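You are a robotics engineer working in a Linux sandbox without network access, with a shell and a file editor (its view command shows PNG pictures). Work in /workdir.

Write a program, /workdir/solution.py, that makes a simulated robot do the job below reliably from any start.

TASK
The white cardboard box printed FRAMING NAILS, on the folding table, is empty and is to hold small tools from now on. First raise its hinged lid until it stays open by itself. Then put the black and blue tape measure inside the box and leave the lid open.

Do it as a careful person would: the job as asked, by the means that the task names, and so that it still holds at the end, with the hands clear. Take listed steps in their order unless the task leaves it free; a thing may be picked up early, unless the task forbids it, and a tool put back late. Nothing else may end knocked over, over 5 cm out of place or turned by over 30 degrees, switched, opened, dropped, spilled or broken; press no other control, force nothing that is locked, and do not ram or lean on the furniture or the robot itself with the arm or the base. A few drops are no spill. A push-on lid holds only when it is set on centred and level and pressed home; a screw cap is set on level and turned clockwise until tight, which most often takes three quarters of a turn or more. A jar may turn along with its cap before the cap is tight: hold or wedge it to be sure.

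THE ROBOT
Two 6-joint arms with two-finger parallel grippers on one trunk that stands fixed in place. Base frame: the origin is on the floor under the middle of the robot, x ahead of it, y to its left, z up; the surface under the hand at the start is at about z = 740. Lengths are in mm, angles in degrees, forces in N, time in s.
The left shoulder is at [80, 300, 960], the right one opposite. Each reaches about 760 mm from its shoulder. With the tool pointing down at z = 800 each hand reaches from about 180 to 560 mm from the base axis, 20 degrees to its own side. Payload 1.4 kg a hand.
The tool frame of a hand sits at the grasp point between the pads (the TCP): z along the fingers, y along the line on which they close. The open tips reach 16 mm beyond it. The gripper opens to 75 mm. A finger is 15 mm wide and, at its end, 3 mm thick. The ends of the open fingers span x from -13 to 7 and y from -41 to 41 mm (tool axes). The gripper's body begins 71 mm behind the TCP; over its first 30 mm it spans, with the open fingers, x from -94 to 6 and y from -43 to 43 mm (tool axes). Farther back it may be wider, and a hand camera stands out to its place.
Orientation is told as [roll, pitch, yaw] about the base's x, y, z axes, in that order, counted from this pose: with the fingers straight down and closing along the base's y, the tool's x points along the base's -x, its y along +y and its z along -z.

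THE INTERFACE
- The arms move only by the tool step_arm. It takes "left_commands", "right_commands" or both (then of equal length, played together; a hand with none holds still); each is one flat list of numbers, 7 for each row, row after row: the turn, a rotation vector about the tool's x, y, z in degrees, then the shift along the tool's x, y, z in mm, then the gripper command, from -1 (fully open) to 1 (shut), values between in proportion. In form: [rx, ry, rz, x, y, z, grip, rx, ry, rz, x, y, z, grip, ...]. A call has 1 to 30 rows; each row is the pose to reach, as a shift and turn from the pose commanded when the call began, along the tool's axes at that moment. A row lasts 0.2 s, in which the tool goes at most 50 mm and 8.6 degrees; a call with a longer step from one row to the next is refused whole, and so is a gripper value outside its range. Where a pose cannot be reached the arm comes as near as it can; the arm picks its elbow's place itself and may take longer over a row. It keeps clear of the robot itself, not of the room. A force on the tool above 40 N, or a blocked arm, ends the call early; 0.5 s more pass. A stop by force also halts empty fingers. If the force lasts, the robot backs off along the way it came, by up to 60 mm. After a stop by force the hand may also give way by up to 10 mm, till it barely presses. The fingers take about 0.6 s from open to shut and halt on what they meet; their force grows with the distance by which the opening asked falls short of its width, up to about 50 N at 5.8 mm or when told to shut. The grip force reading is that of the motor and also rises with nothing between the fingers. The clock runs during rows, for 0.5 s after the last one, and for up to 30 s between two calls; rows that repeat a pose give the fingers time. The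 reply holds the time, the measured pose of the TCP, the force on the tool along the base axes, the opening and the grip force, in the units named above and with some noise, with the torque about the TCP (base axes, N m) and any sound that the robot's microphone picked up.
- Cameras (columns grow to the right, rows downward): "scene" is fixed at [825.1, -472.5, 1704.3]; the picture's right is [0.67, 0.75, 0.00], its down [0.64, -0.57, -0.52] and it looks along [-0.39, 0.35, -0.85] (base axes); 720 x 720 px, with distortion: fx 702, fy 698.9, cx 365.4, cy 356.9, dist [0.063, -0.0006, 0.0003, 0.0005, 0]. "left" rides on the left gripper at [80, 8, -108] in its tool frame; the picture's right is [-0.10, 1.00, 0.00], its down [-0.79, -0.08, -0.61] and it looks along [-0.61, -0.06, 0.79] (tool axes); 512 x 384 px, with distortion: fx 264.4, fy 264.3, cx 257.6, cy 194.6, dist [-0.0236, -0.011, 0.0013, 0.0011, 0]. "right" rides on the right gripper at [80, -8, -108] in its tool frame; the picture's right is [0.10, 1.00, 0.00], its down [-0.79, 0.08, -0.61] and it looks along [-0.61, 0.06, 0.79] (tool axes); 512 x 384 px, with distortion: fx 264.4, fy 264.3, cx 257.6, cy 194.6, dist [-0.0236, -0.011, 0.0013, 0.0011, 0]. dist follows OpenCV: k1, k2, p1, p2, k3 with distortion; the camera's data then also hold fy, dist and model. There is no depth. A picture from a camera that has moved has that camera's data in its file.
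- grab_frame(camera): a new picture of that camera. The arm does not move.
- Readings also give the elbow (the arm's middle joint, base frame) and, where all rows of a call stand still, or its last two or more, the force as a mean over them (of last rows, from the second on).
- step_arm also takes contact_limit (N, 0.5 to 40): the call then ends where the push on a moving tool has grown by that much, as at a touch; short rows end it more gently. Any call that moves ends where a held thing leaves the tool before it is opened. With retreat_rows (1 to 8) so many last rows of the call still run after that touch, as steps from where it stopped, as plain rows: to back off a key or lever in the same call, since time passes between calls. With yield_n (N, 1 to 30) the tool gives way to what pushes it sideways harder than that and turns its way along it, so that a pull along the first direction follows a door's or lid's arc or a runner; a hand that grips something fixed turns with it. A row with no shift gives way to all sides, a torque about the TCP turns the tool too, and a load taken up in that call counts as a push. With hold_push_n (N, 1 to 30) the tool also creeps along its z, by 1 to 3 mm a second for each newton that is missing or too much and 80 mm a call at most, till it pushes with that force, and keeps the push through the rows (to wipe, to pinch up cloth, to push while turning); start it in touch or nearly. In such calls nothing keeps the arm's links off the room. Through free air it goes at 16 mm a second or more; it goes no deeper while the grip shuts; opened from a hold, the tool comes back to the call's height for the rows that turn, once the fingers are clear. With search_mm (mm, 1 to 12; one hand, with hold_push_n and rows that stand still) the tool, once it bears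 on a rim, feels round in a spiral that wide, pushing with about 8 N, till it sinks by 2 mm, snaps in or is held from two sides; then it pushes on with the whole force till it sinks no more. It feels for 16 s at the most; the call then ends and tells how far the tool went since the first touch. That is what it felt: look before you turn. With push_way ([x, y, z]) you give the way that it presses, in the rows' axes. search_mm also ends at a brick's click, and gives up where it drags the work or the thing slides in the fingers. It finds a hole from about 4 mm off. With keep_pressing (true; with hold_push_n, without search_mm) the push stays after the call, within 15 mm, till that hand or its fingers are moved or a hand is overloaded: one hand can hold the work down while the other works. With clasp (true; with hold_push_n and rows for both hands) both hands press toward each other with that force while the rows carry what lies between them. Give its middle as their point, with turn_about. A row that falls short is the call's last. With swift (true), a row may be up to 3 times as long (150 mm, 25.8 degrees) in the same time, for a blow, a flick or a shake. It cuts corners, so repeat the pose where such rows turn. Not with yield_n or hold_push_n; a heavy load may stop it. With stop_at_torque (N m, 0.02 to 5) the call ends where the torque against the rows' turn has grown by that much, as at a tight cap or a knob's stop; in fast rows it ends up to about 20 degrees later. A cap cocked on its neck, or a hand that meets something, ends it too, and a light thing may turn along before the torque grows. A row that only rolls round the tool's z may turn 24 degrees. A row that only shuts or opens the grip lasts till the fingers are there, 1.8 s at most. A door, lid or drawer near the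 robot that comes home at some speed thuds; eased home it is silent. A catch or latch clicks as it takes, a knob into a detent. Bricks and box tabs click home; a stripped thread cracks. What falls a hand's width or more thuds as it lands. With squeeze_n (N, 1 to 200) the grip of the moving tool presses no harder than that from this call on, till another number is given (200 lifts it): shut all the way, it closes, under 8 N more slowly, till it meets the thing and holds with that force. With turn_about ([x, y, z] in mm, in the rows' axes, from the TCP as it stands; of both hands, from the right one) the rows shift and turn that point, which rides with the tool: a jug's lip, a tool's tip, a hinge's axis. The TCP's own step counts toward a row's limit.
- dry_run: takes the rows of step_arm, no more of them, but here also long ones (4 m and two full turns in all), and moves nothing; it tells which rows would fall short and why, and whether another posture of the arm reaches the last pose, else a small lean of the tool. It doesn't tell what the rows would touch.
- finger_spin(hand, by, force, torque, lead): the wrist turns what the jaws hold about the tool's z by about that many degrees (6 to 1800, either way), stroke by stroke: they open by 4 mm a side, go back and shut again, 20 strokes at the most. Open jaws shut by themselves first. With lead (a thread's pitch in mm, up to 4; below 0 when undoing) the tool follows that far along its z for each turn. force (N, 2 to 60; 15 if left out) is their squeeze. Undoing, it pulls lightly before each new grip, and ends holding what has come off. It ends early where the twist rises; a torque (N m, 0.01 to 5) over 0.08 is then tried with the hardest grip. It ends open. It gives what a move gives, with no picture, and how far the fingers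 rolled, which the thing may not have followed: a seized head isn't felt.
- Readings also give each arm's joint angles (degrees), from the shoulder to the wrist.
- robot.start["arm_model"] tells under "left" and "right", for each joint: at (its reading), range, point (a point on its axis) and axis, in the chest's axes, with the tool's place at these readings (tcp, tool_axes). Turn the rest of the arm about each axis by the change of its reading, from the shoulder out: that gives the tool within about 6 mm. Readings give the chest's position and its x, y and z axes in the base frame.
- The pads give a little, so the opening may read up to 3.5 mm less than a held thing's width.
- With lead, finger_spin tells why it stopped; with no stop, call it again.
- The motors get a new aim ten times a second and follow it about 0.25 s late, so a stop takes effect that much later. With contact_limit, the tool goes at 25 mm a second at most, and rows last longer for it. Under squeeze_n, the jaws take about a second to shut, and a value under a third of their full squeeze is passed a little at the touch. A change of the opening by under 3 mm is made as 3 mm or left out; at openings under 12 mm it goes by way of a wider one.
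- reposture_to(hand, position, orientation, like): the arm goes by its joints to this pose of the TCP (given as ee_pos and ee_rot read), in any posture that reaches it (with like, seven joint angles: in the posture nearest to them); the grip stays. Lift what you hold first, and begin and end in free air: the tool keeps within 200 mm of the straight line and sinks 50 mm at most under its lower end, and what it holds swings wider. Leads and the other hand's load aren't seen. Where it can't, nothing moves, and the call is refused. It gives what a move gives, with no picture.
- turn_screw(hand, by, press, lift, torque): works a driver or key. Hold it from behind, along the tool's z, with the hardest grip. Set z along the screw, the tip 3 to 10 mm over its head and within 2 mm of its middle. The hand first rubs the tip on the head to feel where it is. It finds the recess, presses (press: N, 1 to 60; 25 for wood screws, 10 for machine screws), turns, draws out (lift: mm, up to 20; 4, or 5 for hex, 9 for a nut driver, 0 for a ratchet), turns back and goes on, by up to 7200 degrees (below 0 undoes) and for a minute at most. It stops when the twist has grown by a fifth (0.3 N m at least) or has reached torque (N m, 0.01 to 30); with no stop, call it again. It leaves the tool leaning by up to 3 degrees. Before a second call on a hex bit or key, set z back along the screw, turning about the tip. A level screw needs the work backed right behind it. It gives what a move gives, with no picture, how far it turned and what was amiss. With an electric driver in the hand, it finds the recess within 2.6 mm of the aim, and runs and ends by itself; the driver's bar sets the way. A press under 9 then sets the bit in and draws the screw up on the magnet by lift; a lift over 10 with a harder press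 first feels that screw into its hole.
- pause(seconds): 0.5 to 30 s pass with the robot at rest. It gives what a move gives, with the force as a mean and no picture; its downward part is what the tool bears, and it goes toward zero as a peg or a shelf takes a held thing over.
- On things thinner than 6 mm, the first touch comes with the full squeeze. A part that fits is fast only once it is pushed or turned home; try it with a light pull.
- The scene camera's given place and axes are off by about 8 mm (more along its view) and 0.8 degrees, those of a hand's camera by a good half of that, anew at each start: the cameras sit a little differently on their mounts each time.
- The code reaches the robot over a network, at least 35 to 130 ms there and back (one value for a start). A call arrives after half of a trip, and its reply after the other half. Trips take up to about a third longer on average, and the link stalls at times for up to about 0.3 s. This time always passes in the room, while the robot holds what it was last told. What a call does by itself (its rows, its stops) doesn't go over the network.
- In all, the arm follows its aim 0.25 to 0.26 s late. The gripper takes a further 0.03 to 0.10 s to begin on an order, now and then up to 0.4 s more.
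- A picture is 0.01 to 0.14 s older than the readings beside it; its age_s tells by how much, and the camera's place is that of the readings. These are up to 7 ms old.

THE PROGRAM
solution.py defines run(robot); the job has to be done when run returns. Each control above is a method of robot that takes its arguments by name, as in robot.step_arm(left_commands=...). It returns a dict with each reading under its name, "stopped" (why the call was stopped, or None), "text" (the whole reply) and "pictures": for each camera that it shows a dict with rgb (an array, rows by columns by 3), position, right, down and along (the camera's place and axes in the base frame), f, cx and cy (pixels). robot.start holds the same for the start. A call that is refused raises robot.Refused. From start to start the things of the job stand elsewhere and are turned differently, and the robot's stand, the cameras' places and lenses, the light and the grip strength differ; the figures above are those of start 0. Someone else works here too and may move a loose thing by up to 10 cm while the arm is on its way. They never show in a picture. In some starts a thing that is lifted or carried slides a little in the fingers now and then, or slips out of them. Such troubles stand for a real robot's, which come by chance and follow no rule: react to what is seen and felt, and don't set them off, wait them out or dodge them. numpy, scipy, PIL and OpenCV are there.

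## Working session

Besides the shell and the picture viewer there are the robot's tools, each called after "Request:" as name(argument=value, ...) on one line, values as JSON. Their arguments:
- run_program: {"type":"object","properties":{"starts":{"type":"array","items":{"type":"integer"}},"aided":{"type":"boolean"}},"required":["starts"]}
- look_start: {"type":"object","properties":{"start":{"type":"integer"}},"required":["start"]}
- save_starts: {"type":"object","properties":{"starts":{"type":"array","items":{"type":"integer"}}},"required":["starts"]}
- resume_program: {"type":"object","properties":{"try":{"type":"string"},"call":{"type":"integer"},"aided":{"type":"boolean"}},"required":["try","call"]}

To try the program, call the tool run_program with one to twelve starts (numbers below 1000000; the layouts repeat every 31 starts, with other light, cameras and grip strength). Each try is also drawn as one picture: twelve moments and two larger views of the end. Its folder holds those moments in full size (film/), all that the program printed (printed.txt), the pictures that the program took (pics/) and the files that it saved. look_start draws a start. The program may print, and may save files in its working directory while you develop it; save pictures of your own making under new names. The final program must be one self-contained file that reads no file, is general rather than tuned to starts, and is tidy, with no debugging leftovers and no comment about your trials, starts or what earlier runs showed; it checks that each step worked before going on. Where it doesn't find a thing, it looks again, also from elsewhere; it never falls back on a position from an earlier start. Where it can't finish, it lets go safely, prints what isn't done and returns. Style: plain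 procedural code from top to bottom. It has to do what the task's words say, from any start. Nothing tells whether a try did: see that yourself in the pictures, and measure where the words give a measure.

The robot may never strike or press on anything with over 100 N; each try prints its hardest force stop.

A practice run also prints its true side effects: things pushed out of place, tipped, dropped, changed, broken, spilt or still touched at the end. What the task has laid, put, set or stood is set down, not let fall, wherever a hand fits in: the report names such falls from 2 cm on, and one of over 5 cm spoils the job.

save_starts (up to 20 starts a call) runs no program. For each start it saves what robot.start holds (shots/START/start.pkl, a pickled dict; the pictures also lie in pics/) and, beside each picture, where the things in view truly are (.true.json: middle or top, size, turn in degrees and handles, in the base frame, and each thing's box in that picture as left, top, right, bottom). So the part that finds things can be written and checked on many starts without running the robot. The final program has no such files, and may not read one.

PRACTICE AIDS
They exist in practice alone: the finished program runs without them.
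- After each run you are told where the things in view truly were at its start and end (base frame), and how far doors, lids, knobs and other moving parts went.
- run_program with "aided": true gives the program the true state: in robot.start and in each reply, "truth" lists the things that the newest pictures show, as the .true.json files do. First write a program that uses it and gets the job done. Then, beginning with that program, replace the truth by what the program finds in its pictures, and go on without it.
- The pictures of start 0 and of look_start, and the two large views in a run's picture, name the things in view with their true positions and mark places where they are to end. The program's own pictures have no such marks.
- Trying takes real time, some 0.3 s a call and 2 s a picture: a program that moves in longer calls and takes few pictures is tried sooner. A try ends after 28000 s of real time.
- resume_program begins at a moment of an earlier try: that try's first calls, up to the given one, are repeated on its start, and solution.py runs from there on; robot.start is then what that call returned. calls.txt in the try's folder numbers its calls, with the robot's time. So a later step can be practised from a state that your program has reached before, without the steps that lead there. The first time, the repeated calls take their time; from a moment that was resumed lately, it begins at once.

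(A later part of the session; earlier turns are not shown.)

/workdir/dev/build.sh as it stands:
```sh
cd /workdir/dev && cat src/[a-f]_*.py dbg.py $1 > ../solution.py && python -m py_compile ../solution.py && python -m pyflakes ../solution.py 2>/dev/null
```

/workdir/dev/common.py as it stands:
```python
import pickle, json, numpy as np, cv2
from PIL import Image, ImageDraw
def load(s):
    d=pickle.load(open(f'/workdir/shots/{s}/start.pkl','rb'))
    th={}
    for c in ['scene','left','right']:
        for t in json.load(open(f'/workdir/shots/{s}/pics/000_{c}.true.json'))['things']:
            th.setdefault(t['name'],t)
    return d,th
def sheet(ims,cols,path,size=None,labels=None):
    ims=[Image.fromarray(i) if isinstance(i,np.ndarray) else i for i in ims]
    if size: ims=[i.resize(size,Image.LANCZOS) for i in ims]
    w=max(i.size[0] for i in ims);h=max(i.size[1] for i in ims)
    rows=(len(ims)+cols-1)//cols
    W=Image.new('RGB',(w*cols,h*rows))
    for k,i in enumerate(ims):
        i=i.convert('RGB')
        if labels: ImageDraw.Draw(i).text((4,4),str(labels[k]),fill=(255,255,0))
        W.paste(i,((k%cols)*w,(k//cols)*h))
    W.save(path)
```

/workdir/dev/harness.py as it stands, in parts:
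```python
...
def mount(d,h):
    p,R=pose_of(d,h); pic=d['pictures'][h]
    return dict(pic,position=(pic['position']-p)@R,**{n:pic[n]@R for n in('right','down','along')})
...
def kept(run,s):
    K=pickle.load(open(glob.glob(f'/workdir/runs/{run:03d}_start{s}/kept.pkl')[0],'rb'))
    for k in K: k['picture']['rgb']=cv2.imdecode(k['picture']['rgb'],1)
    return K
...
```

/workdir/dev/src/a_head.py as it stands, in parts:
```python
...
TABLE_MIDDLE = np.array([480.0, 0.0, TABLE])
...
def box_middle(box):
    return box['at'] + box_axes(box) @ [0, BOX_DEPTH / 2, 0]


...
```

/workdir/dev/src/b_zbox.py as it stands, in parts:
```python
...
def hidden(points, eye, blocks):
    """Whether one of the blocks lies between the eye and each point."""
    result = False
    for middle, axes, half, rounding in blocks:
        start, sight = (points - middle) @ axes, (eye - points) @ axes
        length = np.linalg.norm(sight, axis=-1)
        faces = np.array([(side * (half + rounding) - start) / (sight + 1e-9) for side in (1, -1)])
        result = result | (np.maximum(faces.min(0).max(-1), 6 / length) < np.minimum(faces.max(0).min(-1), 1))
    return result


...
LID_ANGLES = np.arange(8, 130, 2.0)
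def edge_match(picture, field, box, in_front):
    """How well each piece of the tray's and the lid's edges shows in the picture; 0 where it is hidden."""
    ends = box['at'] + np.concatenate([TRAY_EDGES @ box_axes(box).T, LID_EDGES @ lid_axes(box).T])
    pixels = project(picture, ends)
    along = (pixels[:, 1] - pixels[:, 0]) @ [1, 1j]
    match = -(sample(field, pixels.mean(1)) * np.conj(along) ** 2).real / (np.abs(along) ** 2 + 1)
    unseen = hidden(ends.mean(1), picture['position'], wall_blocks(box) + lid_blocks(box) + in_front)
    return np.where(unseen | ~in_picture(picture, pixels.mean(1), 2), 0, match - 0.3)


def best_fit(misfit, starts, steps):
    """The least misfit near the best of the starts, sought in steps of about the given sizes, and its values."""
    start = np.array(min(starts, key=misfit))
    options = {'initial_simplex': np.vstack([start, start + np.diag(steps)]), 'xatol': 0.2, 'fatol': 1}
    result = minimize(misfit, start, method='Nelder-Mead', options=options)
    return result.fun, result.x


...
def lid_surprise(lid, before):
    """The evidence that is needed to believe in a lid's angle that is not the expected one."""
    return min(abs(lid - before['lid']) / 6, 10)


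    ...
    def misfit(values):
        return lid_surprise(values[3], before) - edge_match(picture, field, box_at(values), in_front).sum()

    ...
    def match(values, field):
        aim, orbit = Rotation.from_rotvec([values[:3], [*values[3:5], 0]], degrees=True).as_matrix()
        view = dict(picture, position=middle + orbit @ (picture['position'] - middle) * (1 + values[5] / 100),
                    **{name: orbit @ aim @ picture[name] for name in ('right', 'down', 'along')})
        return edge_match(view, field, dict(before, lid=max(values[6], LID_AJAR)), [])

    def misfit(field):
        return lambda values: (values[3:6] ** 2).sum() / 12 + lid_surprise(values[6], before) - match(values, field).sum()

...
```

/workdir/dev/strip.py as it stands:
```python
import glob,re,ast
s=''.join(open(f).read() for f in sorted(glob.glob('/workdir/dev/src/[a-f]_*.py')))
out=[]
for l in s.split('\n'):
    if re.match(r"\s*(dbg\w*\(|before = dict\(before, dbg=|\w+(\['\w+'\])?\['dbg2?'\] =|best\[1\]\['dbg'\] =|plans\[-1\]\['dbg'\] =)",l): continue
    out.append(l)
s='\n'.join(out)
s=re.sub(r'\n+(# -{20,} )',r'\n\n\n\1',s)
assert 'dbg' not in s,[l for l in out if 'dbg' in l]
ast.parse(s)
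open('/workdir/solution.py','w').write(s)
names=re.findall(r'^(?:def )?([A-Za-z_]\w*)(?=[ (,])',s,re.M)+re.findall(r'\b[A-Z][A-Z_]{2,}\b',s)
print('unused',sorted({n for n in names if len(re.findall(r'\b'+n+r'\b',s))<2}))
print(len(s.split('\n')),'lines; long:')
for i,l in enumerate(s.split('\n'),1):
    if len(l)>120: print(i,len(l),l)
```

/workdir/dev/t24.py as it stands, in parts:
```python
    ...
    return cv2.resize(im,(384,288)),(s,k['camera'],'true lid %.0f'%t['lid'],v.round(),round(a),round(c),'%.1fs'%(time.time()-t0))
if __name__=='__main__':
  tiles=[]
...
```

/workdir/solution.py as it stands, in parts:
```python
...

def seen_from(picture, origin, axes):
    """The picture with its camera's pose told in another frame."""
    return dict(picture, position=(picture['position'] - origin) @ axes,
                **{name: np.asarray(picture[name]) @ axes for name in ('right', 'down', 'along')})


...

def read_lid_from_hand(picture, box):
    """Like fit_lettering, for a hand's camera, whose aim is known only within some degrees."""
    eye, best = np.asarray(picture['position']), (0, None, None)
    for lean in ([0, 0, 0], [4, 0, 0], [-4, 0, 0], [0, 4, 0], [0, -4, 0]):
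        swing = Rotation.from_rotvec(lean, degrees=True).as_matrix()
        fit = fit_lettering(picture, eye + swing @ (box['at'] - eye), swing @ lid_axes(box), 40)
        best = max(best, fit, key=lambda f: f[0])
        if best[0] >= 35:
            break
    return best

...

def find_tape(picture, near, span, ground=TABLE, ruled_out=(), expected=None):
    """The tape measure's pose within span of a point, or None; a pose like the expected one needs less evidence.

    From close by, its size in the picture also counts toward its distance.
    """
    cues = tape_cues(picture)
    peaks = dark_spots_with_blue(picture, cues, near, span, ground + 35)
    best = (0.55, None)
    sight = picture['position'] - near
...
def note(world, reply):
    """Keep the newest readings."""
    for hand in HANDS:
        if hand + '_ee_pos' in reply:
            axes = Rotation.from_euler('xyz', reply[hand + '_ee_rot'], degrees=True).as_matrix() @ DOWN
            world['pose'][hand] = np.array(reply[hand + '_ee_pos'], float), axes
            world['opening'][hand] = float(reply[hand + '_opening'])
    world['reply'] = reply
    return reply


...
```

```bash
cd /workdir/dev && cat > t28.py <<'EOF'
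from harness import *
for run,s,i in [(15, 52, 11), (15, 54, 16), (15, 65, 11), (16, 115, 11), (16, 72, 11), (16, 82, 11), (17, 102, 16), (19, 5, 11), (19, 52, 11), (19, 54, 16)]:
    k=kept(run,s)[i]; m=box_middle(k['box'])
    print(run,s,i,'nearest hand to box',round(min(np.linalg.norm(p[0]-m) for p in k['picture']['poses'].values())))
EOF
python t28.py
cat > x_blind.py <<'EOF'

_find_box = find_box
def find_box(picture, before, in_front):
    return None
EOF
sh build.sh x_blind.py; sed -n '/^def best_fit/,/^def find_shut_box/p' src/b_zbox.py
```

```text
15 52 11 nearest hand to box 83
15 54 16 nearest hand to box 89
15 65 11 nearest hand to box 74
16 115 11 nearest hand to box 76
16 72 11 nearest hand to box 89
16 82 11 nearest hand to box 81
17 102 16 nearest hand to box 90
19 5 11 nearest hand to box 77
19 52 11 nearest hand to box 87
19 54 16 nearest hand to box 87
def best_fit(misfit, starts, steps):
    """The least misfit near the best of the starts, sought in steps of about the given sizes, and its values."""
    start = np.array(min(starts, key=misfit))
    options = {'initial_simplex': np.vstack([start, start + np.diag(steps)]), 'xatol': 0.2, 'fatol': 1}
    result = minimize(misfit, start, method='Nelder-Mead', options=options)
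    return result.fun, result.x


def shows_box(match):
    """Whether enough of both the tray's and the lid's edges was found."""
    return match[:len(TRAY_EDGES)].sum() > 25 and match[len(TRAY_EDGES):].sum() > 7


def lid_surprise(lid, before):
    """The evidence that is needed to believe in a lid's angle that is not the expected one."""
    return min(abs(lid - before['lid']) / 6, 10)


def rim_guesses(picture, before, span):
    """The few places (x, y, yaw) within span of where the box was at which its rim fits the picture's edges best."""
    steps = np.arange(-span - 150, span + 151, 2.0)
    plane = box_middle(before) + np.stack([*np.meshgrid(steps, steps), np.zeros((len(steps),) * 2)], -1)
    flat = edge_field(cv2.remap(picture['rgb'], project(picture, plane).astype(np.float32), None, cv2.INTER_LINEAR,
                                borderMode=cv2.BORDER_REPLICATE))
    flat = np.dstack([flat.real, flat.imag]).astype(np.float32)
    guesses = []
    for yaw in before['yaw'] + np.arange(-70, 71, 2.0):
        rim = np.zeros((151, 151, 2), np.float32)
        corners = ((np.array(ring(-1, 0)) - [0, BOX_DEPTH / 2, 0]) @ turn(Z, yaw).T)[:, :2] / 2 + 75
        for a, b in zip(corners, corners[1:]):
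            across = -np.exp(2j * np.angle((b - a) @ [1, 1j]))
            cv2.line(rim, a.round().astype(int).tolist(), b.round().astype(int).tolist(), (across.real, across.imag))
        _, score, _, (column, row) = cv2.minMaxLoc(cv2.matchTemplate(flat, rim, cv2.TM_CCORR))
        guesses.append((score / np.count_nonzero(rim.any(-1)), *plane[row + 75, column + 75, :2], yaw))
    return [guess[1:] for guess in sorted(guesses)[-4:]]


def find_open_box(picture, before, span, in_front):
    """The box whose rim and raised lid fit the picture's edges best within span of where it was, or None."""
    field = edge_field(picture['rgb'])

    def box_at(values):
        x, y, yaw, lid = values
        return {'at': [x, y, before['at'][2]] - turn(Z, yaw) @ [0, BOX_DEPTH / 2, 0], 'yaw': yaw,
                'lid': max(lid, min(before['lid'], LID_AJAR))}

    def misfit(values):
        return lid_surprise(values[3], before) - edge_match(picture, field, box_at(values), in_front).sum()

    def refined(places):
        return best_fit(misfit, [[*place, lid] for place in places for lid in LID_ANGLES], [2, 2, 1, 1.5])

    stayed, moved = refined([[*box_middle(before)[:2], before['yaw']]]), refined(rim_guesses(picture, before, span))
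    box = box_at(moved[1] if moved[0] < stayed[0] - 12 else stayed[1])
    box['dbg'] = [part.sum() for part in np.split(edge_match(picture, field, box, in_front), [len(TRAY_EDGES)])]
    return box if shows_box(edge_match(picture, field, box, in_front)) else None


def read_open_box_from_hand(picture, before):
    """The box with the angle of its lid if a hand's camera, which is aimed only roughly, shows it where it was."""
    middle, coarse, fine = box_middle(before), edge_field(picture['rgb'], 2.5), edge_field(picture['rgb'])

    def match(values, field):
        aim, orbit = Rotation.from_rotvec([values[:3], [*values[3:5], 0]], degrees=True).as_matrix()
        view = dict(picture, position=middle + orbit @ (picture['position'] - middle) * (1 + values[5] / 100),
                    **{name: orbit @ aim @ picture[name] for name in ('right', 'down', 'along')})
        return edge_match(view, field, dict(before, lid=max(values[6], LID_AJAR)), [])

    def misfit(field):
        return lambda values: (values[3:6] ** 2).sum() / 12 + lid_surprise(values[6], before) - match(values, field).sum()

    def refined(start, field, step):
        return best_fit(misfit(field), [np.r_[start[:6], lid] for lid in LID_ANGLES], step * np.r_[1, 1, 1, 2, 2, 2, 2])

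    aims = grid(np.arange(-9, 10, 1.5), np.arange(-9, 10, 1.5), range(-6, 7, 3)) @ camera_axes(picture).T
    starts = sorted((np.r_[aim, 0, 0, 0, before['lid']] for aim in aims), key=misfit(coarse))[:8]
    _, best = min((refined(refined(start, coarse, 1.5)[1], fine, 0.6) for start in starts), key=lambda fit: fit[0])
    before = dict(before, dbg=[*best[:3], *(part.sum() for part in np.split(match(best, fine), [len(TRAY_EDGES)]))])
    return dict(before, lid=best[6]) if shows_box(match(best, fine)) and np.linalg.norm(best[:3]) < 10 else None


def find_shut_box(picture, near, span):
```

Request:
run_program(starts=[204,209,46,5,52,47], aided=true)

```text
start 204: the program crashed; ended at 16 s after 10 calls; force stops 0; side effects: none; picture: runs/020_start204/film.png
truly, at the start (base frame, mm): framing nail box lid middle [383.0, -89.0, 826.0], turned to -0.0 degrees (shut 0.0, open 125.0); tape measure middle [372.0, 211.0, 773.0], turned -160.0 degrees; hammer middle [565.0, 270.0, 756.0], turned 94.0 degrees; framing nail box middle [382.0, -90.0, 782.0], turned 114.0 degrees; blue water beaker middle [675.0, 290.0, 870.0], turned 90.0 degrees; black tool case lid middle [618.0, -505.0, 933.0], turned to -0.0 degrees (shut 0.0, open 115.0); black tool case middle [615.0, -505.0, 832.0], turned 87.0 degrees; battery charger middle [375.0, 620.0, 779.0], turned 98.0 degrees; battery pack middle [539.0, 653.0, 766.0], turned 110.0 degrees; level rest block middle [750.0, -505.0, 784.0], turned 91.0 degrees
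truly, at the end (base frame, mm): framing nail box lid middle [383.0, -89.0, 826.0], turned to -0.0 degrees (shut 0.0, open 125.0); tape measure middle [372.0, 211.0, 773.0], turned -160.0 degrees; lag screw case lid middle [588.0, -785.0, 1012.0], turned to -0.0 degrees (shut 0.0, open 115.0); battery charger middle [375.0, 620.0, 779.0], turned 98.0 degrees; lag screw case middle [585.0, -785.0, 963.0], turned 86.0 degrees; parts organiser lid middle [598.0, -820.0, 916.0], turned to -0.0 degrees (shut 0.0, open 115.0); black tool case lid middle [618.0, -505.0, 933.0], turned to -0.0 degrees (shut 0.0, open 115.0); parts organiser middle [595.0, -820.0, 825.0], turned 93.0 degrees; battery pack middle [539.0, 653.0, 766.0], turned 110.0 degrees; hammer middle [565.0, 270.0, 756.0], turned 94.0 degrees
truly, parts that move: framing nail box lid turns from 0 (shut) to 125 (open) degrees: -0 at the start, -0 to -0 on the way, -0 at the end; black tool case lid turns from 0 (shut) to 115 (open) degrees: -0 at the start, -0 to -0 on the way, -0 at the end; lag screw case lid turns from 0 (shut) to 115 (open) degrees: -0 at the start, -0 to -0 on the way, -0 at the end; parts organiser lid turns from 0 (shut) to 115 (open) degrees: -0 at the start, -0 to -0 on the way, -0 at the end
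Traceback (most recent call last):
  File "solution.py", line 1439, in run
    undone = take_stock(world, pictures + survey(world))
  File "solution.py", line 1416, in take_stock
    if not look_for_box(world, [scene] + pictures):
           ~~~~~~~~~~~~^^^^^^^^^^^^^^^^^^^^^^^^^^^
  File "solution.py", line 1169, in look_for_box
    picture = view_from_hand(world, spot + 20 * Z, 480)
  File "solution.py", line 1149, in view_from_hand
    view = plan_view(world, spot, far)
  File "solution.py", line 949, in plan_view
    cost += 8 * hidden(spot + grid((-30, 30), (-30, 30), (-15,)), (places + axes @ camera)[:, None], blocks).mean(1)
                ^^^^^^^^^^^^^^^^^^^^^^^^^^^^^^^^^^^^^^^^^^^^^^^^^^^^^^^^^^^^^^^^^^^^^^^^^^^^^^^^^^^^^^^^^^^^^^^^^
AttributeError: 'bool' object has no attribute 'mean'

start 209: the program crashed; ended at 13 s after 9 calls; force stops 0; side effects: none; picture: runs/020_start209/film.png
truly, at the start (base frame, mm): framing nail box lid middle [585.0, -124.0, 826.0], turned to -0.0 degrees (shut 0.0, open 125.0); tape measure middle [436.0, 313.0, 773.0], turned -82.0 degrees; hammer middle [565.0, 270.0, 756.0], turned 94.0 degrees; blue water beaker middle [675.0, 290.0, 870.0], turned 90.0 degrees; framing nail box middle [584.0, -125.0, 782.0], turned 142.0 degrees; black tool case lid middle [618.0, -505.0, 933.0], turned to -0.0 degrees (shut 0.0, open 115.0); black tool case middle [615.0, -505.0, 832.0], turned 87.0 degrees; battery charger middle [375.0, 620.0, 779.0], turned 98.0 degrees; battery pack middle [539.0, 653.0, 766.0], turned 110.0 degrees; spirit level middle [750.0, -500.0, 854.0], turned 91.0 degrees; level rest block middle [750.0, -505.0, 784.0], turned 91.0 degrees
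truly, at the end (base frame, mm): framing nail box lid middle [585.0, -124.0, 826.0], turned to -0.0 degrees (shut 0.0, open 125.0); tape measure middle [436.0, 313.0, 773.0], turned -82.0 degrees; battery charger middle [375.0, 620.0, 779.0], turned 98.0 degrees; black tool case lid middle [618.0, -505.0, 933.0], turned to -0.0 degrees (shut 0.0, open 115.0); black tool case middle [615.0, -505.0, 832.0], turned 87.0 degrees; battery pack middle [539.0, 653.0, 766.0], turned 110.0 degrees; hammer middle [565.0, 270.0, 756.0], turned 94.0 degrees
truly, parts that move: framing nail box lid turns from 0 (shut) to 125 (open) degrees: -0 at the start, -0 to -0 on the way, -0 at the end; black tool case lid turns from 0 (shut) to 115 (open) degrees: -0 at the start, -0 to -0 on the way, -0 at the end
Traceback (most recent call last):
  File "solution.py", line 1439, in run
    undone = take_stock(world, pictures + survey(world))
  File "solution.py", line 1416, in take_stock
    if not look_for_box(world, [scene] + pictures):
           ~~~~~~~~~~~~^^^^^^^^^^^^^^^^^^^^^^^^^^^
  File "solution.py", line 1169, in look_for_box
    picture = view_from_hand(world, spot + 20 * Z, 480)
  File "solution.py", line 1149, in view_from_hand
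    view = plan_view(world, spot, far)
  File "solution.py", line 949, in plan_view
    cost += 8 * hidden(spot + grid((-30, 30), (-30, 30), (-15,)), (places + axes @ camera)[:, None], blocks).mean(1)
                ^^^^^^^^^^^^^^^^^^^^^^^^^^^^^^^^^^^^^^^^^^^^^^^^^^^^^^^^^^^^^^^^^^^^^^^^^^^^^^^^^^^^^^^^^^^^^^^^^
AttributeError: 'bool' object has no attribute 'mean'

start 46: the program crashed; ended at 15 s after 10 calls; force stops 0; side effects: none; picture: runs/020_start46/film.png
truly, at the start (base frame, mm): framing nail box lid middle [383.0, -260.0, 826.0], turned to -0.0 degrees (shut 0.0, open 125.0); tape measure middle [397.0, -94.0, 773.0], turned -79.0 degrees; framing nail box middle [383.0, -262.0, 782.0], turned -162.0 degrees; battery charger middle [375.0, 470.0, 779.0], turned 98.0 degrees; hammer middle [565.0, 120.0, 756.0], turned 94.0 degrees; battery pack middle [539.0, 503.0, 766.0], turned 110.0 degrees; blue water beaker middle [675.0, 140.0, 870.0], turned 90.0 degrees; ear defenders middle [690.0, 450.0, 781.0], turned 170.0 degrees; black tool case middle [615.0, -655.0, 832.0], turned 87.0 degrees
truly, at the end (base frame, mm): framing nail box lid middle [383.0, -260.0, 826.0], turned to -0.0 degrees (shut 0.0, open 125.0); tape measure middle [397.0, -94.0, 773.0], turned -79.0 degrees; battery charger middle [375.0, 470.0, 779.0], turned 98.0 degrees; battery pack middle [539.0, 503.0, 766.0], turned 110.0 degrees
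truly, parts that move: framing nail box lid turns from 0 (shut) to 125 (open) degrees: -0 at the start, -0 to -0 on the way, -0 at the end; black tool case lid turns from 0 (shut) to 115 (open) degrees: -0 at the start, -0 to -0 on the way, -0 at the end
Traceback (most recent call last):
  File "solution.py", line 1439, in run
    undone = take_stock(world, pictures + survey(world))
  File "solution.py", line 1416, in take_stock
    if not look_for_box(world, [scene] + pictures):
           ~~~~~~~~~~~~^^^^^^^^^^^^^^^^^^^^^^^^^^^
  File "solution.py", line 1169, in look_for_box
    picture = view_from_hand(world, spot + 20 * Z, 480)
  File "solution.py", line 1149, in view_from_hand
    view = plan_view(world, spot, far)
  File "solution.py", line 949, in plan_view
    cost += 8 * hidden(spot + grid((-30, 30), (-30, 30), (-15,)), (places + axes @ camera)[:, None], blocks).mean(1)
                ^^^^^^^^^^^^^^^^^^^^^^^^^^^^^^^^^^^^^^^^^^^^^^^^^^^^^^^^^^^^^^^^^^^^^^^^^^^^^^^^^^^^^^^^^^^^^^^^^
AttributeError: 'bool' object has no attribute 'mean'

start 5: the program crashed; ended at 13 s after 9 calls; force stops 0; side effects: none; picture: runs/020_start5/film.png
truly, at the start (base frame, mm): framing nail box lid middle [373.0, -247.0, 826.0], turned to -0.0 degrees (shut 0.0, open 125.0); tape measure middle [448.0, 91.0, 773.0], turned -37.0 degrees; framing nail box middle [374.0, -246.0, 782.0], turned -24.0 degrees; battery charger middle [375.0, 470.0, 779.0], turned 98.0 degrees; hammer middle [565.0, 120.0, 756.0], turned 94.0 degrees; battery pack middle [539.0, 503.0, 766.0], turned 110.0 degrees; blue water beaker middle [675.0, 140.0, 870.0], turned 90.0 degrees; ear defenders middle [690.0, 450.0, 781.0], turned 170.0 degrees; black tool case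 lid middle [618.0, -655.0, 933.0], turned to -0.0 degrees (shut 0.0, open 115.0); black tool case middle [615.0, -655.0, 832.0], turned 87.0 degrees
truly, at the end (base frame, mm): framing nail box lid middle [373.0, -247.0, 826.0], turned to -0.0 degrees (shut 0.0, open 125.0); tape measure middle [448.0, 91.0, 773.0], turned -37.0 degrees; battery charger middle [375.0, 470.0, 779.0], turned 98.0 degrees; framing nail box middle [374.0, -246.0, 782.0], turned -24.0 degrees; battery pack middle [539.0, 503.0, 766.0], turned 110.0 degrees; black tool case lid middle [618.0, -655.0, 933.0], turned to -0.0 degrees (shut 0.0, open 115.0)
truly, parts that move: framing nail box lid turns from 0 (shut) to 125 (open) degrees: -0 at the start, -0 to -0 on the way, -0 at the end; black tool case lid turns from 0 (shut) to 115 (open) degrees: -0 at the start, -0 to -0 on the way, -0 at the end
Traceback (most recent call last):
  File "solution.py", line 1439, in run
    undone = take_stock(world, pictures + survey(world))
  File "solution.py", line 1416, in take_stock
    if not look_for_box(world, [scene] + pictures):
           ~~~~~~~~~~~~^^^^^^^^^^^^^^^^^^^^^^^^^^^
  File "solution.py", line 1169, in look_for_box
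    picture = view_from_hand(world, spot + 20 * Z, 480)
  File "solution.py", line 1149, in view_from_hand
    view = plan_view(world, spot, far)
  File "solution.py", line 949, in plan_view
    cost += 8 * hidden(spot + grid((-30, 30), (-30, 30), (-15,)), (places + axes @ camera)[:, None], blocks).mean(1)
                ^^^^^^^^^^^^^^^^^^^^^^^^^^^^^^^^^^^^^^^^^^^^^^^^^^^^^^^^^^^^^^^^^^^^^^^^^^^^^^^^^^^^^^^^^^^^^^^^^
AttributeError: 'bool' object has no attribute 'mean'

start 52: the program crashed; ended at 14 s after 10 calls; force stops 0; side effects: none; picture: runs/020_start52/film.png
truly, at the start (base frame, mm): framing nail box lid middle [466.0, -124.0, 826.0], turned to -0.0 degrees (shut 0.0, open 125.0); tape measure middle [659.0, 164.0, 773.0], turned 34.0 degrees; framing nail box middle [465.0, -126.0, 782.0], turned 156.0 degrees; black tool case lid middle [363.0, -582.0, 933.0], turned to -0.0 degrees (shut 0.0, open 115.0); black tool case middle [361.0, -580.0, 832.0], turned 42.0 degrees; spirit level middle [460.0, -672.0, 854.0], turned 46.0 degrees; level rest block middle [456.0, -675.0, 784.0], turned 46.0 degrees; battery pack middle [608.0, -669.0, 790.0], turned -45.0 degrees
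truly, at the end (base frame, mm): framing nail box lid middle [466.0, -124.0, 826.0], turned to -0.0 degrees (shut 0.0, open 125.0); tape measure middle [659.0, 164.0, 773.0], turned 34.0 degrees; black tool case lid middle [363.0, -582.0, 933.0], turned to -0.0 degrees (shut 0.0, open 115.0); black tool case middle [361.0, -580.0, 832.0], turned 42.0 degrees; lag screw case lid middle [143.0, -759.0, 1012.0], turned to -0.0 degrees (shut 0.0, open 115.0); lag screw case middle [141.0, -757.0, 963.0], turned 41.0 degrees; cordless drill chuck middle [337.0, -795.0, 950.0], turned to 0.0 degrees (shut 0.0, open 360.0); spirit level middle [460.0, -672.0, 854.0], turned 46.0 degrees; parts organiser lid middle [126.0, -790.0, 916.0], turned to -0.0 degrees (shut 0.0, open 115.0); level rest block middle [456.0, -675.0, 784.0], turned 46.0 degrees; parts organiser middle [124.0, -788.0, 825.0], turned 48.0 degrees; cordless drill middle [315.0, -891.0, 886.0], turned 77.0 degrees
truly, parts that move: framing nail box lid turns from 0 (shut) to 125 (open) degrees: -0 at the start, -0 to -0 on the way, -0 at the end; black tool case lid turns from 0 (shut) to 115 (open) degrees: -0 at the start, -0 to -0 on the way, -0 at the end; lag screw case lid turns from 0 (shut) to 115 (open) degrees: -0 at the start, -0 to -0 on the way, -0 at the end; cordless drill chuck turns from 0 (shut) to 360 (open) degrees: 0 at the start, 0 to 0 on the way, 0 at the end; parts organiser lid turns from 0 (shut) to 115 (open) degrees: -0 at the start, -0 to -0 on the way, -0 at the end
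Traceback (most recent call last):
  File "solution.py", line 1439, in run
    undone = take_stock(world, pictures + survey(world))
  File "solution.py", line 1416, in take_stock
    if not look_for_box(world, [scene] + pictures):
           ~~~~~~~~~~~~^^^^^^^^^^^^^^^^^^^^^^^^^^^
  File "solution.py", line 1169, in look_for_box
    picture = view_from_hand(world, spot + 20 * Z, 480)
  File "solution.py", line 1149, in view_from_hand
    view = plan_view(world, spot, far)
  File "solution.py", line 949, in plan_view
    cost += 8 * hidden(spot + grid((-30, 30), (-30, 30), (-15,)), (places + axes @ camera)[:, None], blocks).mean(1)
                ^^^^^^^^^^^^^^^^^^^^^^^^^^^^^^^^^^^^^^^^^^^^^^^^^^^^^^^^^^^^^^^^^^^^^^^^^^^^^^^^^^^^^^^^^^^^^^^^^
AttributeError: 'bool' object has no attribute 'mean'

start 47: the program crashed; ended at 13 s after 9 calls; force stops 0; side effects: none; picture: runs/020_start47/film.png
truly, at the start (base frame, mm): framing nail box lid middle [484.0, 139.0, 826.0], turned to -0.0 degrees (shut 0.0, open 125.0); tape measure middle [224.0, 311.0, 773.0], turned 93.0 degrees; framing nail box middle [484.0, 138.0, 782.0], turned -165.0 degrees; blue water beaker middle [343.0, 612.0, 870.0], turned 135.0 degrees; two-inch lag screw middle [621.0, 571.0, 831.0], turned 49.0 degrees; three-inch lag screw middle [620.0, 548.0, 750.0], turned 141.0 degrees; hammer middle [279.0, 520.0, 756.0], turned 139.0 degrees; short lag screw tub middle [651.0, 573.0, 856.0], turned 132.0 degrees; two-inch lag screw middle [649.0, 565.0, 831.0], turned -136.0 degrees; short lag screw tub lid middle [654.0, 576.0, 897.0], turned to -0.0 degrees (shut 0.0, open 115.0); long lag screw tub lid middle [653.0, 576.0, 816.0], turned to -0.0 degrees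 (shut 0.0, open 115.0); three-inch lag screw middle [648.0, 560.0, 750.0], turned -37.0 degrees; long lag screw tub middle [651.0, 573.0, 775.0], turned 139.0 degrees; three-inch lag screw middle [661.0, 591.0, 750.0], turned -20.0 degrees; contractor bag box middle [774.0, 484.0, 800.0], turned 135.0 degrees
truly, at the end (base frame, mm): framing nail box lid middle [484.0, 139.0, 826.0], turned to -0.0 degrees (shut 0.0, open 125.0); tape measure middle [224.0, 311.0, 773.0], turned 93.0 degrees; blue water beaker middle [343.0, 612.0, 870.0], turned 135.0 degrees; hammer middle [279.0, 520.0, 756.0], turned 139.0 degrees; two-inch lag screw middle [621.0, 571.0, 831.0], turned 49.0 degrees; short lag screw tub lid middle [654.0, 576.0, 897.0], turned to -0.0 degrees (shut 0.0, open 115.0)
truly, parts that move: framing nail box lid turns from 0 (shut) to 125 (open) degrees: -0 at the start, -0 to -0 on the way, -0 at the end; short lag screw tub lid turns from 0 (shut) to 115 (open) degrees: -0 at the start, -0 to -0 on the way, -0 at the end; long lag screw tub lid turns from 0 (shut) to 115 (open) degrees: -0 at the start, -0 to -0 on the way, -0 at the end
Traceback (most recent call last):
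  File "solution.py", line 1439, in run
    undone = take_stock(world, pictures + survey(world))
  File "solution.py", line 1416, in take_stock
    if not look_for_box(world, [scene] + pictures):
           ~~~~~~~~~~~~^^^^^^^^^^^^^^^^^^^^^^^^^^^
  File "solution.py", line 1169, in look_for_box
    picture = view_from_hand(world, spot + 20 * Z, 480)
  File "solution.py", line 1149, in view_from_hand
    view = plan_view(world, spot, far)
  File "solution.py", line 949, in plan_view
    cost += 8 * hidden(spot + grid((-30, 30), (-30, 30), (-15,)), (places + axes @ camera)[:, None], blocks).mean(1)
                ^^^^^^^^^^^^^^^^^^^^^^^^^^^^^^^^^^^^^^^^^^^^^^^^^^^^^^^^^^^^^^^^^^^^^^^^^^^^^^^^^^^^^^^^^^^^^^^^^
AttributeError: 'bool' object has no attribute 'mean'
```

```bash
cd /workdir/dev && python - <<'EOF'
s=open('src/b_zbox.py').read()
s=s.replace("    result = False\n","    result = np.zeros((eye - points).shape[:-1], bool)\n")
s=s.replace('''    def misfit(field):
        return lambda values: (values[3:6] ** 2).sum() / 12 + lid_surprise(values[6], before) - match(values, field).sum()

    def refined(start, field, step):
        return best_fit(misfit(field), [np.r_[start[:6], lid] for lid in LID_ANGLES], step * np.r_[1, 1, 1, 2, 2, 2, 2])
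''','''    def misfit(values, field):
        return (values[3:6] ** 2).sum() / 12 + lid_surprise(values[6], before) - match(values, field).sum()

    def refined(start, field, step):
        return best_fit(lambda values: misfit(values, field), [np.r_[start[:6], lid] for lid in LID_ANGLES],
                        [step] * 3 + [2 * step] * 4)
''')
s=s.replace("for aim in aims), key=misfit(coarse))[:8]","for aim in aims), key=lambda v: misfit(v, coarse))[:8]")
open('src/b_zbox.py','w').write(s)
EOF
python strip.py
cat > mock.py <<'EOF'
"""Runs the clean solution against a kinematic stand-in with randomly failing senses, to shake out exceptions."""
import sys,runpy,pickle,io,contextlib,traceback,time,numpy as np,cv2
from scipy.spatial.transform import Rotation
from common import load
cv2.setNumThreads(1)
SRC=open('/workdir/solution.py').read()
class Refused(Exception): pass
class Robot:
    Refused=Refused
    def __init__(s,G,start,rng,mode):
        s.G,s.rng,s.mode=G,rng,mode; s.start,s.th=load(start); s.calls=0
        s.pose={h:(np.array(s.start[h+'_ee_pos'],float),Rotation.from_euler('xyz',s.start[h+'_ee_rot'],degrees=True).as_matrix()@G['DOWN']) for h in G['HANDS']}
        s.open={h:75.0 for h in G['HANDS']}
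        s.mount={h:G['seen_from'](s.start['pictures'][h],*s.pose[h]) for h in G['HANDS']}
    def reply(s,stopped=None,pictures={}):
        r={'stopped':stopped,'text':'','pictures':pictures}
        for h,(p,R) in s.pose.items():
            r[h+'_ee_pos']=p.tolist(); r[h+'_ee_rot']=Rotation.from_matrix(R@s.G['DOWN']).as_euler('xyz',degrees=True).tolist(); r[h+'_opening']=s.open[h]
        return r
    def grab_frame(s,camera):
        s.calls+=1
        if camera=='scene': pic=dict(s.start['pictures']['scene'])
        else:
            p,R=s.pose[camera]; m=s.mount[camera]; pic=dict(m,position=p+R@m['position'],**{n:R@m[n] for n in('right','down','along')})
        if s.mode=='black': pic['rgb']=0*pic['rgb']
        if s.mode=='white': pic['rgb']=0*pic['rgb']+255
        if s.mode=='noise': pic['rgb']=s.rng.integers(0,255,pic['rgb'].shape,np.uint8)
        return s.reply(None,{camera:pic})
    def step_arm(s,left_commands=None,right_commands=None,contact_limit=None):
        s.calls+=1
        h='left' if left_commands else 'right'; rows=np.reshape(left_commands or right_commands,(-1,7))
        assert np.isfinite(rows).all() and len(rows)<=30 and np.abs(rows[:,6]).max()<=1
        if s.mode=='chaos' and s.rng.random()<0.02: raise Refused()
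        stop='force' if s.mode=='chaos' and s.rng.random()<0.06 else None
        row=rows[s.rng.integers(len(rows)) if stop else -1]; p,R=s.pose[h]
        p=p+R@row[3:6]; R=R@Rotation.from_rotvec(row[:3],degrees=True).as_matrix(); p[2]=max(p[2],760)
        s.pose[h]=(p,R); want=(1-row[6])*37.5
        if want<1 and s.open[h]>70 and p[2]<800 and s.rng.random()<0.85: s.open[h]=s.rng.choice([31,31,31,67])
        elif want<1 and 20<s.open[h]<70 and s.rng.random()<0.96: pass
        else: s.open[h]=want
        return s.reply(stop)
def one(seed):
    rng=np.random.default_rng(seed); G={'__name__':'sol'}; exec(compile(SRC,'solution.py','exec'),G)
    mode=['black','white','noise','still'][seed] if seed<4 else 'chaos'
    rb=Robot(G,int(rng.choice([0,5,16,21,8,11,13,23,29,2,3,6])),rng,mode)
    if mode in('black','white','noise'):
        rb.start=dict(rb.start,pictures={c:rb.grab_frame(c)['pictures'][c] for c in rb.start['pictures']})
    if mode=='chaos':
        l=rb.th['framing nail box lid']; box0={'at':np.array(l['pivot']),'yaw':np.degrees(np.arctan2(l['axis'][1],l['axis'][0])),'lid':0.0}
        t=rb.th['tape measure']; state={'tape':{'at':np.array(t['centre']),'axes':G['turn'](G['Z'],t['yaw'])}}
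        def jit(b):
            b=dict(b)
            if rng.random()<0.12: b['at']=b['at']+np.r_[rng.uniform(-70,70,2),0]; b['yaw']+=rng.uniform(-25,25)
            if rng.random()<0.12: b['lid']=float(rng.choice([0,12,25,60,100,120]))
            return b
        G['find_box']=lambda pic,before,front: None if rng.random()<0.25 else jit(before or box0)
        G['find_shut_box']=lambda pic,near,span: None if rng.random()<0.8 else jit(box0)
        G['read_open_box_from_hand']=lambda pic,before: None if rng.random()<0.4 else before
        G['read_lid_from_hand']=lambda pic,box: (0,None,None) if rng.random()<0.15 else (60,box['at']+rng.normal(0,6,3),G['lid_axes'](box))
        def ft(pic,near,span,ground=740.,ruled_out=(),expected=None):
            if rng.random()<0.2: return None
            if expected and rng.random()<0.9: return expected
            if span<100 or rng.random()<0.2:
                st,hh=G['STANCES'][rng.choice([0,0,1,2])]
                state['tape']={'at':np.r_[near[:2]+rng.uniform(-.5,.5,2)*span,ground+hh],'axes':G['turn'](G['Z'],rng.uniform(0,360))@st}
            return state['tape']
        G['find_tape']=ft
    out=io.StringIO(); t0=time.time()
    try:
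        with contextlib.redirect_stdout(out): G['run'](rb)
    except Exception: out.write(traceback.format_exc()[-900:])
    return '%d %s calls %d %.0fs %s'%(seed,mode,rb.calls,time.time()-t0,out.getvalue().strip())
if __name__=='__main__':
    import multiprocessing as mp
    with mp.Pool(2) as p:
        for r in p.imap_unordered(one,range(int(sys.argv[1]),int(sys.argv[2]))): print(r,flush=True)
EOF
OMP_NUM_THREADS=1 timeout 560 python mock.py 0 24 2>&1 | cut -c1-220
```

```text
unused ['BORDER_REPLICATE', 'BQW', 'FRAMING', 'INMNOHKQ', 'INTER_AREA', 'Lengths', 'MORPH_CLOSE', 'MORPH_ELLIPSE', 'MORPH_OPEN', 'MORPH_TOPHAT', 'NAILS']
1435 lines; long:
1119 121     for sight, size in ((box_middle(world['box']) if world['box'] else TABLE_MIDDLE, 190), (world['tape_seen_at'], 110)):
1 white calls 57 19s Not done: the box was not found.
0 black calls 56 19s Not done: the box was not found.
2 noise calls 56 19s Not done: the box was not found.
3 still calls 69 47s Not done: the lid is not open and the tape measure is not in the box.
4 chaos calls 258 51s The lid is open and the tape measure is in the box.
6 chaos calls 58 15s The lid is open and the tape measure is in the box.
5 chaos calls 155 47s Not done: the tape measure is not in the box.
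7 chaos calls 61 13s The lid is open and the tape measure is in the box.
8 chaos calls 243 50s Not done: the tape measure is not in the box.
9 chaos calls 170 47s Not done: the lid is not open.
11 chaos calls 36 9s Not done: the box was not found.
10 chaos calls 150 36s The lid is open and the tape measure is in the box.
13 chaos calls 98 28s Not done: the lid is not open and the tape measure is not in the box.
12 chaos calls 191 62s Not done: the tape measure is not in the box.
15 chaos calls 170 35s The lid is open and the tape measure is in the box.
14 chaos calls 173 55s Not done: the tape measure is not in the box.
16 chaos calls 195 52s Not done: the lid is not open and the tape measure is not in the box.
17 chaos calls 177 43s Not done: the tape measure is not in the box.
19 chaos calls 165 40s The lid is open and the tape measure is in the box.
18 chaos calls 264 47s Not done: the tape measure is not in the box.
20 chaos calls 166 33s Not done: the tape measure is not in the box.
21 chaos calls 117 32s The lid is open and the tape measure is in the box.
22 chaos calls 51 8s The lid is open and the tape measure is in the box.
23 chaos calls 157 37s The lid is open and the tape measure is in the box.
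```

```bash
cd /workdir/dev && python - <<'EOF'
s=open('src/e_move.py').read()
s=s.replace('''    for sight, size in ((box_middle(world['box']) if world['box'] else TABLE_MIDDLE, 190), (world['tape_seen_at'], 110)):
''','''    middle = box_middle(world['box']) if world['box'] else TABLE_MIDDLE
    for sight, size in ((middle, 190), (world['tape_seen_at'], 110)):
''')
open('src/e_move.py','w').write(s)
EOF
python strip.py | tail -2; OMP_NUM_THREADS=1 timeout 500 python mock.py 24 44 2>&1 | cut -c1-160 | grep -v "calls" ; sh build.sh x_blind.py
```

```text
unused ['BORDER_REPLICATE', 'BQW', 'FRAMING', 'INMNOHKQ', 'INTER_AREA', 'Lengths', 'MORPH_CLOSE', 'MORPH_ELLIPSE', 'MORPH_OPEN', 'MORPH_TOPHAT', 'NAILS']
1436 lines; long:
```

Request:
run_program(starts=[204,209,46,5,47], aided=true)

```text
start 204: the program ran to its end; ended at 185 s after 85 calls; force stops 0; side effects: none; picture: runs/021_start204/film.png
truly, at the start (base frame, mm): framing nail box lid middle [383.0, -89.0, 826.0], turned to -0.0 degrees (shut 0.0, open 125.0); tape measure middle [372.0, 211.0, 773.0], turned -160.0 degrees; hammer middle [565.0, 270.0, 756.0], turned 94.0 degrees; framing nail box middle [382.0, -90.0, 782.0], turned 114.0 degrees; blue water beaker middle [675.0, 290.0, 870.0], turned 90.0 degrees; black tool case lid middle [618.0, -505.0, 933.0], turned to -0.0 degrees (shut 0.0, open 115.0); black tool case middle [615.0, -505.0, 832.0], turned 87.0 degrees; battery charger middle [375.0, 620.0, 779.0], turned 98.0 degrees; battery pack middle [539.0, 653.0, 766.0], turned 110.0 degrees; level rest block middle [750.0, -505.0, 784.0], turned 91.0 degrees
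truly, at the end (base frame, mm): framing nail box lid middle [267.0, -143.0, 896.0], turned to 119.2 degrees (shut 0.0, open 125.0); tape measure middle [373.0, -70.0, 759.0], turned 120.0 degrees; framing nail box inside top [377.0, -95.0, 743.0], turned 114.0 degrees; lag screw case lid middle [588.0, -785.0, 1012.0], turned to -0.0 degrees (shut 0.0, open 115.0); lag screw case middle [585.0, -785.0, 963.0], turned 86.0 degrees; parts organiser lid middle [598.0, -820.0, 916.0], turned to -0.0 degrees (shut 0.0, open 115.0); framing nail box middle [377.0, -95.0, 782.0], turned 114.0 degrees; black tool case lid middle [618.0, -505.0, 933.0], turned to -0.0 degrees (shut 0.0, open 115.0); parts organiser middle [595.0, -820.0, 825.0], turned 93.0 degrees
truly, parts that move: framing nail box lid turns from 0 (shut) to 125 (open) degrees: -0 at the start, -0 to 119.2 on the way, 119.2 at the end; black tool case lid turns from 0 (shut) to 115 (open) degrees: -0 at the start, -0 to -0 on the way, -0 at the end; lag screw case lid turns from 0 (shut) to 115 (open) degrees: -0 at the start, -0 to -0 on the way, -0 at the end; parts organiser lid turns from 0 (shut) to 115 (open) degrees: -0 at the start, -0 to -0 on the way, -0 at the end; long lag screw tub lid turns from 0 (shut) to 115 (open) degrees: -0 at the start, -0 to -0 on the way, -0 at the end; short lag screw tub lid turns from 0 (shut) to 115 (open) degrees: -0 at the start, -0 to -0 on the way, -0 at the end
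The lid is open and the tape measure is in the box.

start 209: the program ran to its end; ended at 193 s after 84 calls; force stops 0; side effects: none; picture: runs/021_start209/film.png
truly, at the start (base frame, mm): framing nail box lid middle [585.0, -124.0, 826.0], turned to -0.0 degrees (shut 0.0, open 125.0); tape measure middle [436.0, 313.0, 773.0], turned -82.0 degrees; hammer middle [565.0, 270.0, 756.0], turned 94.0 degrees; blue water beaker middle [675.0, 290.0, 870.0], turned 90.0 degrees; framing nail box middle [584.0, -125.0, 782.0], turned 142.0 degrees; black tool case lid middle [618.0, -505.0, 933.0], turned to -0.0 degrees (shut 0.0, open 115.0); black tool case middle [615.0, -505.0, 832.0], turned 87.0 degrees; battery charger middle [375.0, 620.0, 779.0], turned 98.0 degrees; battery pack middle [539.0, 653.0, 766.0], turned 110.0 degrees; spirit level middle [750.0, -500.0, 854.0], turned 91.0 degrees; level rest block middle [750.0, -505.0, 784.0], turned 91.0 degrees
truly, at the end (base frame, mm): framing nail box lid middle [512.0, -231.0, 897.0], turned to 116.8 degrees (shut 0.0, open 125.0); tape measure middle [558.0, -115.0, 776.0], turned 175.0 degrees; framing nail box inside top [587.0, -140.0, 743.0], turned 141.0 degrees; battery charger middle [375.0, 620.0, 779.0], turned 98.0 degrees; framing nail box middle [587.0, -140.0, 782.0], turned 141.0 degrees; hammer middle [565.0, 270.0, 756.0], turned 94.0 degrees
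truly, parts that move: framing nail box lid turns from 0 (shut) to 125 (open) degrees: -0 at the start, -0 to 116.8 on the way, 116.8 at the end; black tool case lid turns from 0 (shut) to 115 (open) degrees: -0 at the start, -0 to -0 on the way, -0 at the end; short lag screw tub lid turns from 0 (shut) to 115 (open) degrees: -0 at the start, -0 to -0 on the way, -0 at the end; long lag screw tub lid turns from 0 (shut) to 115 (open) degrees: -0 at the start, -0 to -0 on the way, -0 at the end
The lid is open and the tape measure is in the box.

start 46: the program ran to its end; ended at 130 s after 61 calls; force stops 0; side effects: none; picture: runs/021_start46/film.png
truly, at the start (base frame, mm): framing nail box lid middle [383.0, -260.0, 826.0], turned to -0.0 degrees (shut 0.0, open 125.0); tape measure middle [397.0, -94.0, 773.0], turned -79.0 degrees; framing nail box middle [383.0, -262.0, 782.0], turned -162.0 degrees; battery charger middle [375.0, 470.0, 779.0], turned 98.0 degrees; hammer middle [565.0, 120.0, 756.0], turned 94.0 degrees; battery pack middle [539.0, 503.0, 766.0], turned 110.0 degrees; blue water beaker middle [675.0, 140.0, 870.0], turned 90.0 degrees; ear defenders middle [690.0, 450.0, 781.0], turned 170.0 degrees; black tool case middle [615.0, -655.0, 832.0], turned 87.0 degrees
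truly, at the end (base frame, mm): framing nail box lid middle [421.0, -378.0, 896.0], turned to 118.7 degrees (shut 0.0, open 125.0); tape measure middle [362.0, -265.0, 776.0], turned -168.0 degrees; framing nail box inside top [384.0, -264.0, 743.0], turned -162.0 degrees; battery charger middle [375.0, 470.0, 779.0], turned 98.0 degrees; framing nail box middle [384.0, -264.0, 782.0], turned -162.0 degrees; battery pack middle [539.0, 503.0, 766.0], turned 110.0 degrees
truly, parts that move: framing nail box lid turns from 0 (shut) to 125 (open) degrees: -0 at the start, -0 to 118.7 on the way, 118.7 at the end; black tool case lid turns from 0 (shut) to 115 (open) degrees: -0 at the start, -0 to -0 on the way, -0 at the end
The lid is open and the tape measure is in the box.

start 5: the program ran to its end; ended at 87 s after 34 calls; force stops 0; side effects: none; picture: runs/021_start5/film.png
truly, at the start (base frame, mm): framing nail box lid middle [373.0, -247.0, 826.0], turned to -0.0 degrees (shut 0.0, open 125.0); tape measure middle [448.0, 91.0, 773.0], turned -37.0 degrees; framing nail box middle [374.0, -246.0, 782.0], turned -24.0 degrees; battery charger middle [375.0, 470.0, 779.0], turned 98.0 degrees; hammer middle [565.0, 120.0, 756.0], turned 94.0 degrees; battery pack middle [539.0, 503.0, 766.0], turned 110.0 degrees; blue water beaker middle [675.0, 140.0, 870.0], turned 90.0 degrees; ear defenders middle [690.0, 450.0, 781.0], turned 170.0 degrees; black tool case lid middle [618.0, -655.0, 933.0], turned to -0.0 degrees (shut 0.0, open 115.0); black tool case middle [615.0, -655.0, 832.0], turned 87.0 degrees
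truly, at the end (base frame, mm): framing nail box lid middle [424.0, -137.0, 897.0], turned to 117.5 degrees (shut 0.0, open 125.0); tape measure middle [448.0, 91.0, 773.0], turned -37.0 degrees; framing nail box inside top [374.0, -245.0, 743.0], turned -25.0 degrees; battery charger middle [375.0, 470.0, 779.0], turned 98.0 degrees; framing nail box middle [374.0, -245.0, 782.0], turned -25.0 degrees; battery pack middle [539.0, 503.0, 766.0], turned 110.0 degrees
truly, parts that move: framing nail box lid turns from 0 (shut) to 125 (open) degrees: -0 at the start, -0 to 117.5 on the way, 117.5 at the end; black tool case lid turns from 0 (shut) to 115 (open) degrees: -0 at the start, -0 to -0 on the way, -0 at the end
Not done: the box was not found.

start 47: the program ran to its end; ended at 151 s after 79 calls; force stops 0; side effects: none; picture: runs/021_start47/film.png
truly, at the start (base frame, mm): framing nail box lid middle [484.0, 139.0, 826.0], turned to -0.0 degrees (shut 0.0, open 125.0); tape measure middle [224.0, 311.0, 773.0], turned 93.0 degrees; framing nail box middle [484.0, 138.0, 782.0], turned -165.0 degrees; blue water beaker middle [343.0, 612.0, 870.0], turned 135.0 degrees; two-inch lag screw middle [621.0, 571.0, 831.0], turned 49.0 degrees; three-inch lag screw middle [620.0, 548.0, 750.0], turned 141.0 degrees; hammer middle [279.0, 520.0, 756.0], turned 139.0 degrees; short lag screw tub middle [651.0, 573.0, 856.0], turned 132.0 degrees; two-inch lag screw middle [649.0, 565.0, 831.0], turned -136.0 degrees; short lag screw tub lid middle [654.0, 576.0, 897.0], turned to -0.0 degrees (shut 0.0, open 115.0); long lag screw tub lid middle [653.0, 576.0, 816.0], turned to -0.0 degrees (shut 0.0, open 115.0); three-inch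 lag screw middle [648.0, 560.0, 750.0], turned -37.0 degrees; long lag screw tub middle [651.0, 573.0, 775.0], turned 139.0 degrees; three-inch lag screw middle [661.0, 591.0, 750.0], turned -20.0 degrees; contractor bag box middle [774.0, 484.0, 800.0], turned 135.0 degrees
truly, at the end (base frame, mm): framing nail box lid middle [516.0, 19.0, 895.0], turned to 119.6 degrees (shut 0.0, open 125.0); tape measure middle [485.0, 141.0, 776.0], turned -77.0 degrees; framing nail box inside top [485.0, 137.0, 743.0], turned -165.0 degrees; framing nail box middle [485.0, 137.0, 782.0], turned -165.0 degrees; blue water beaker middle [343.0, 612.0, 870.0], turned 135.0 degrees; hammer middle [279.0, 520.0, 756.0], turned 139.0 degrees
truly, parts that move: framing nail box lid turns from 0 (shut) to 125 (open) degrees: -0 at the start, -0 to 119.6 on the way, 119.6 at the end; short lag screw tub lid turns from 0 (shut) to 115 (open) degrees: -0 at the start, -0 to -0 on the way, -0 at the end; long lag screw tub lid turns from 0 (shut) to 115 (open) degrees: -0 at the start, -0 to -0 on the way, -0 at the end; black tool case lid turns from 0 (shut) to 115 (open) degrees: -0 at the start, -0 to -0 on the way, -0 at the end
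The lid is open and the tape measure is in the box.
```

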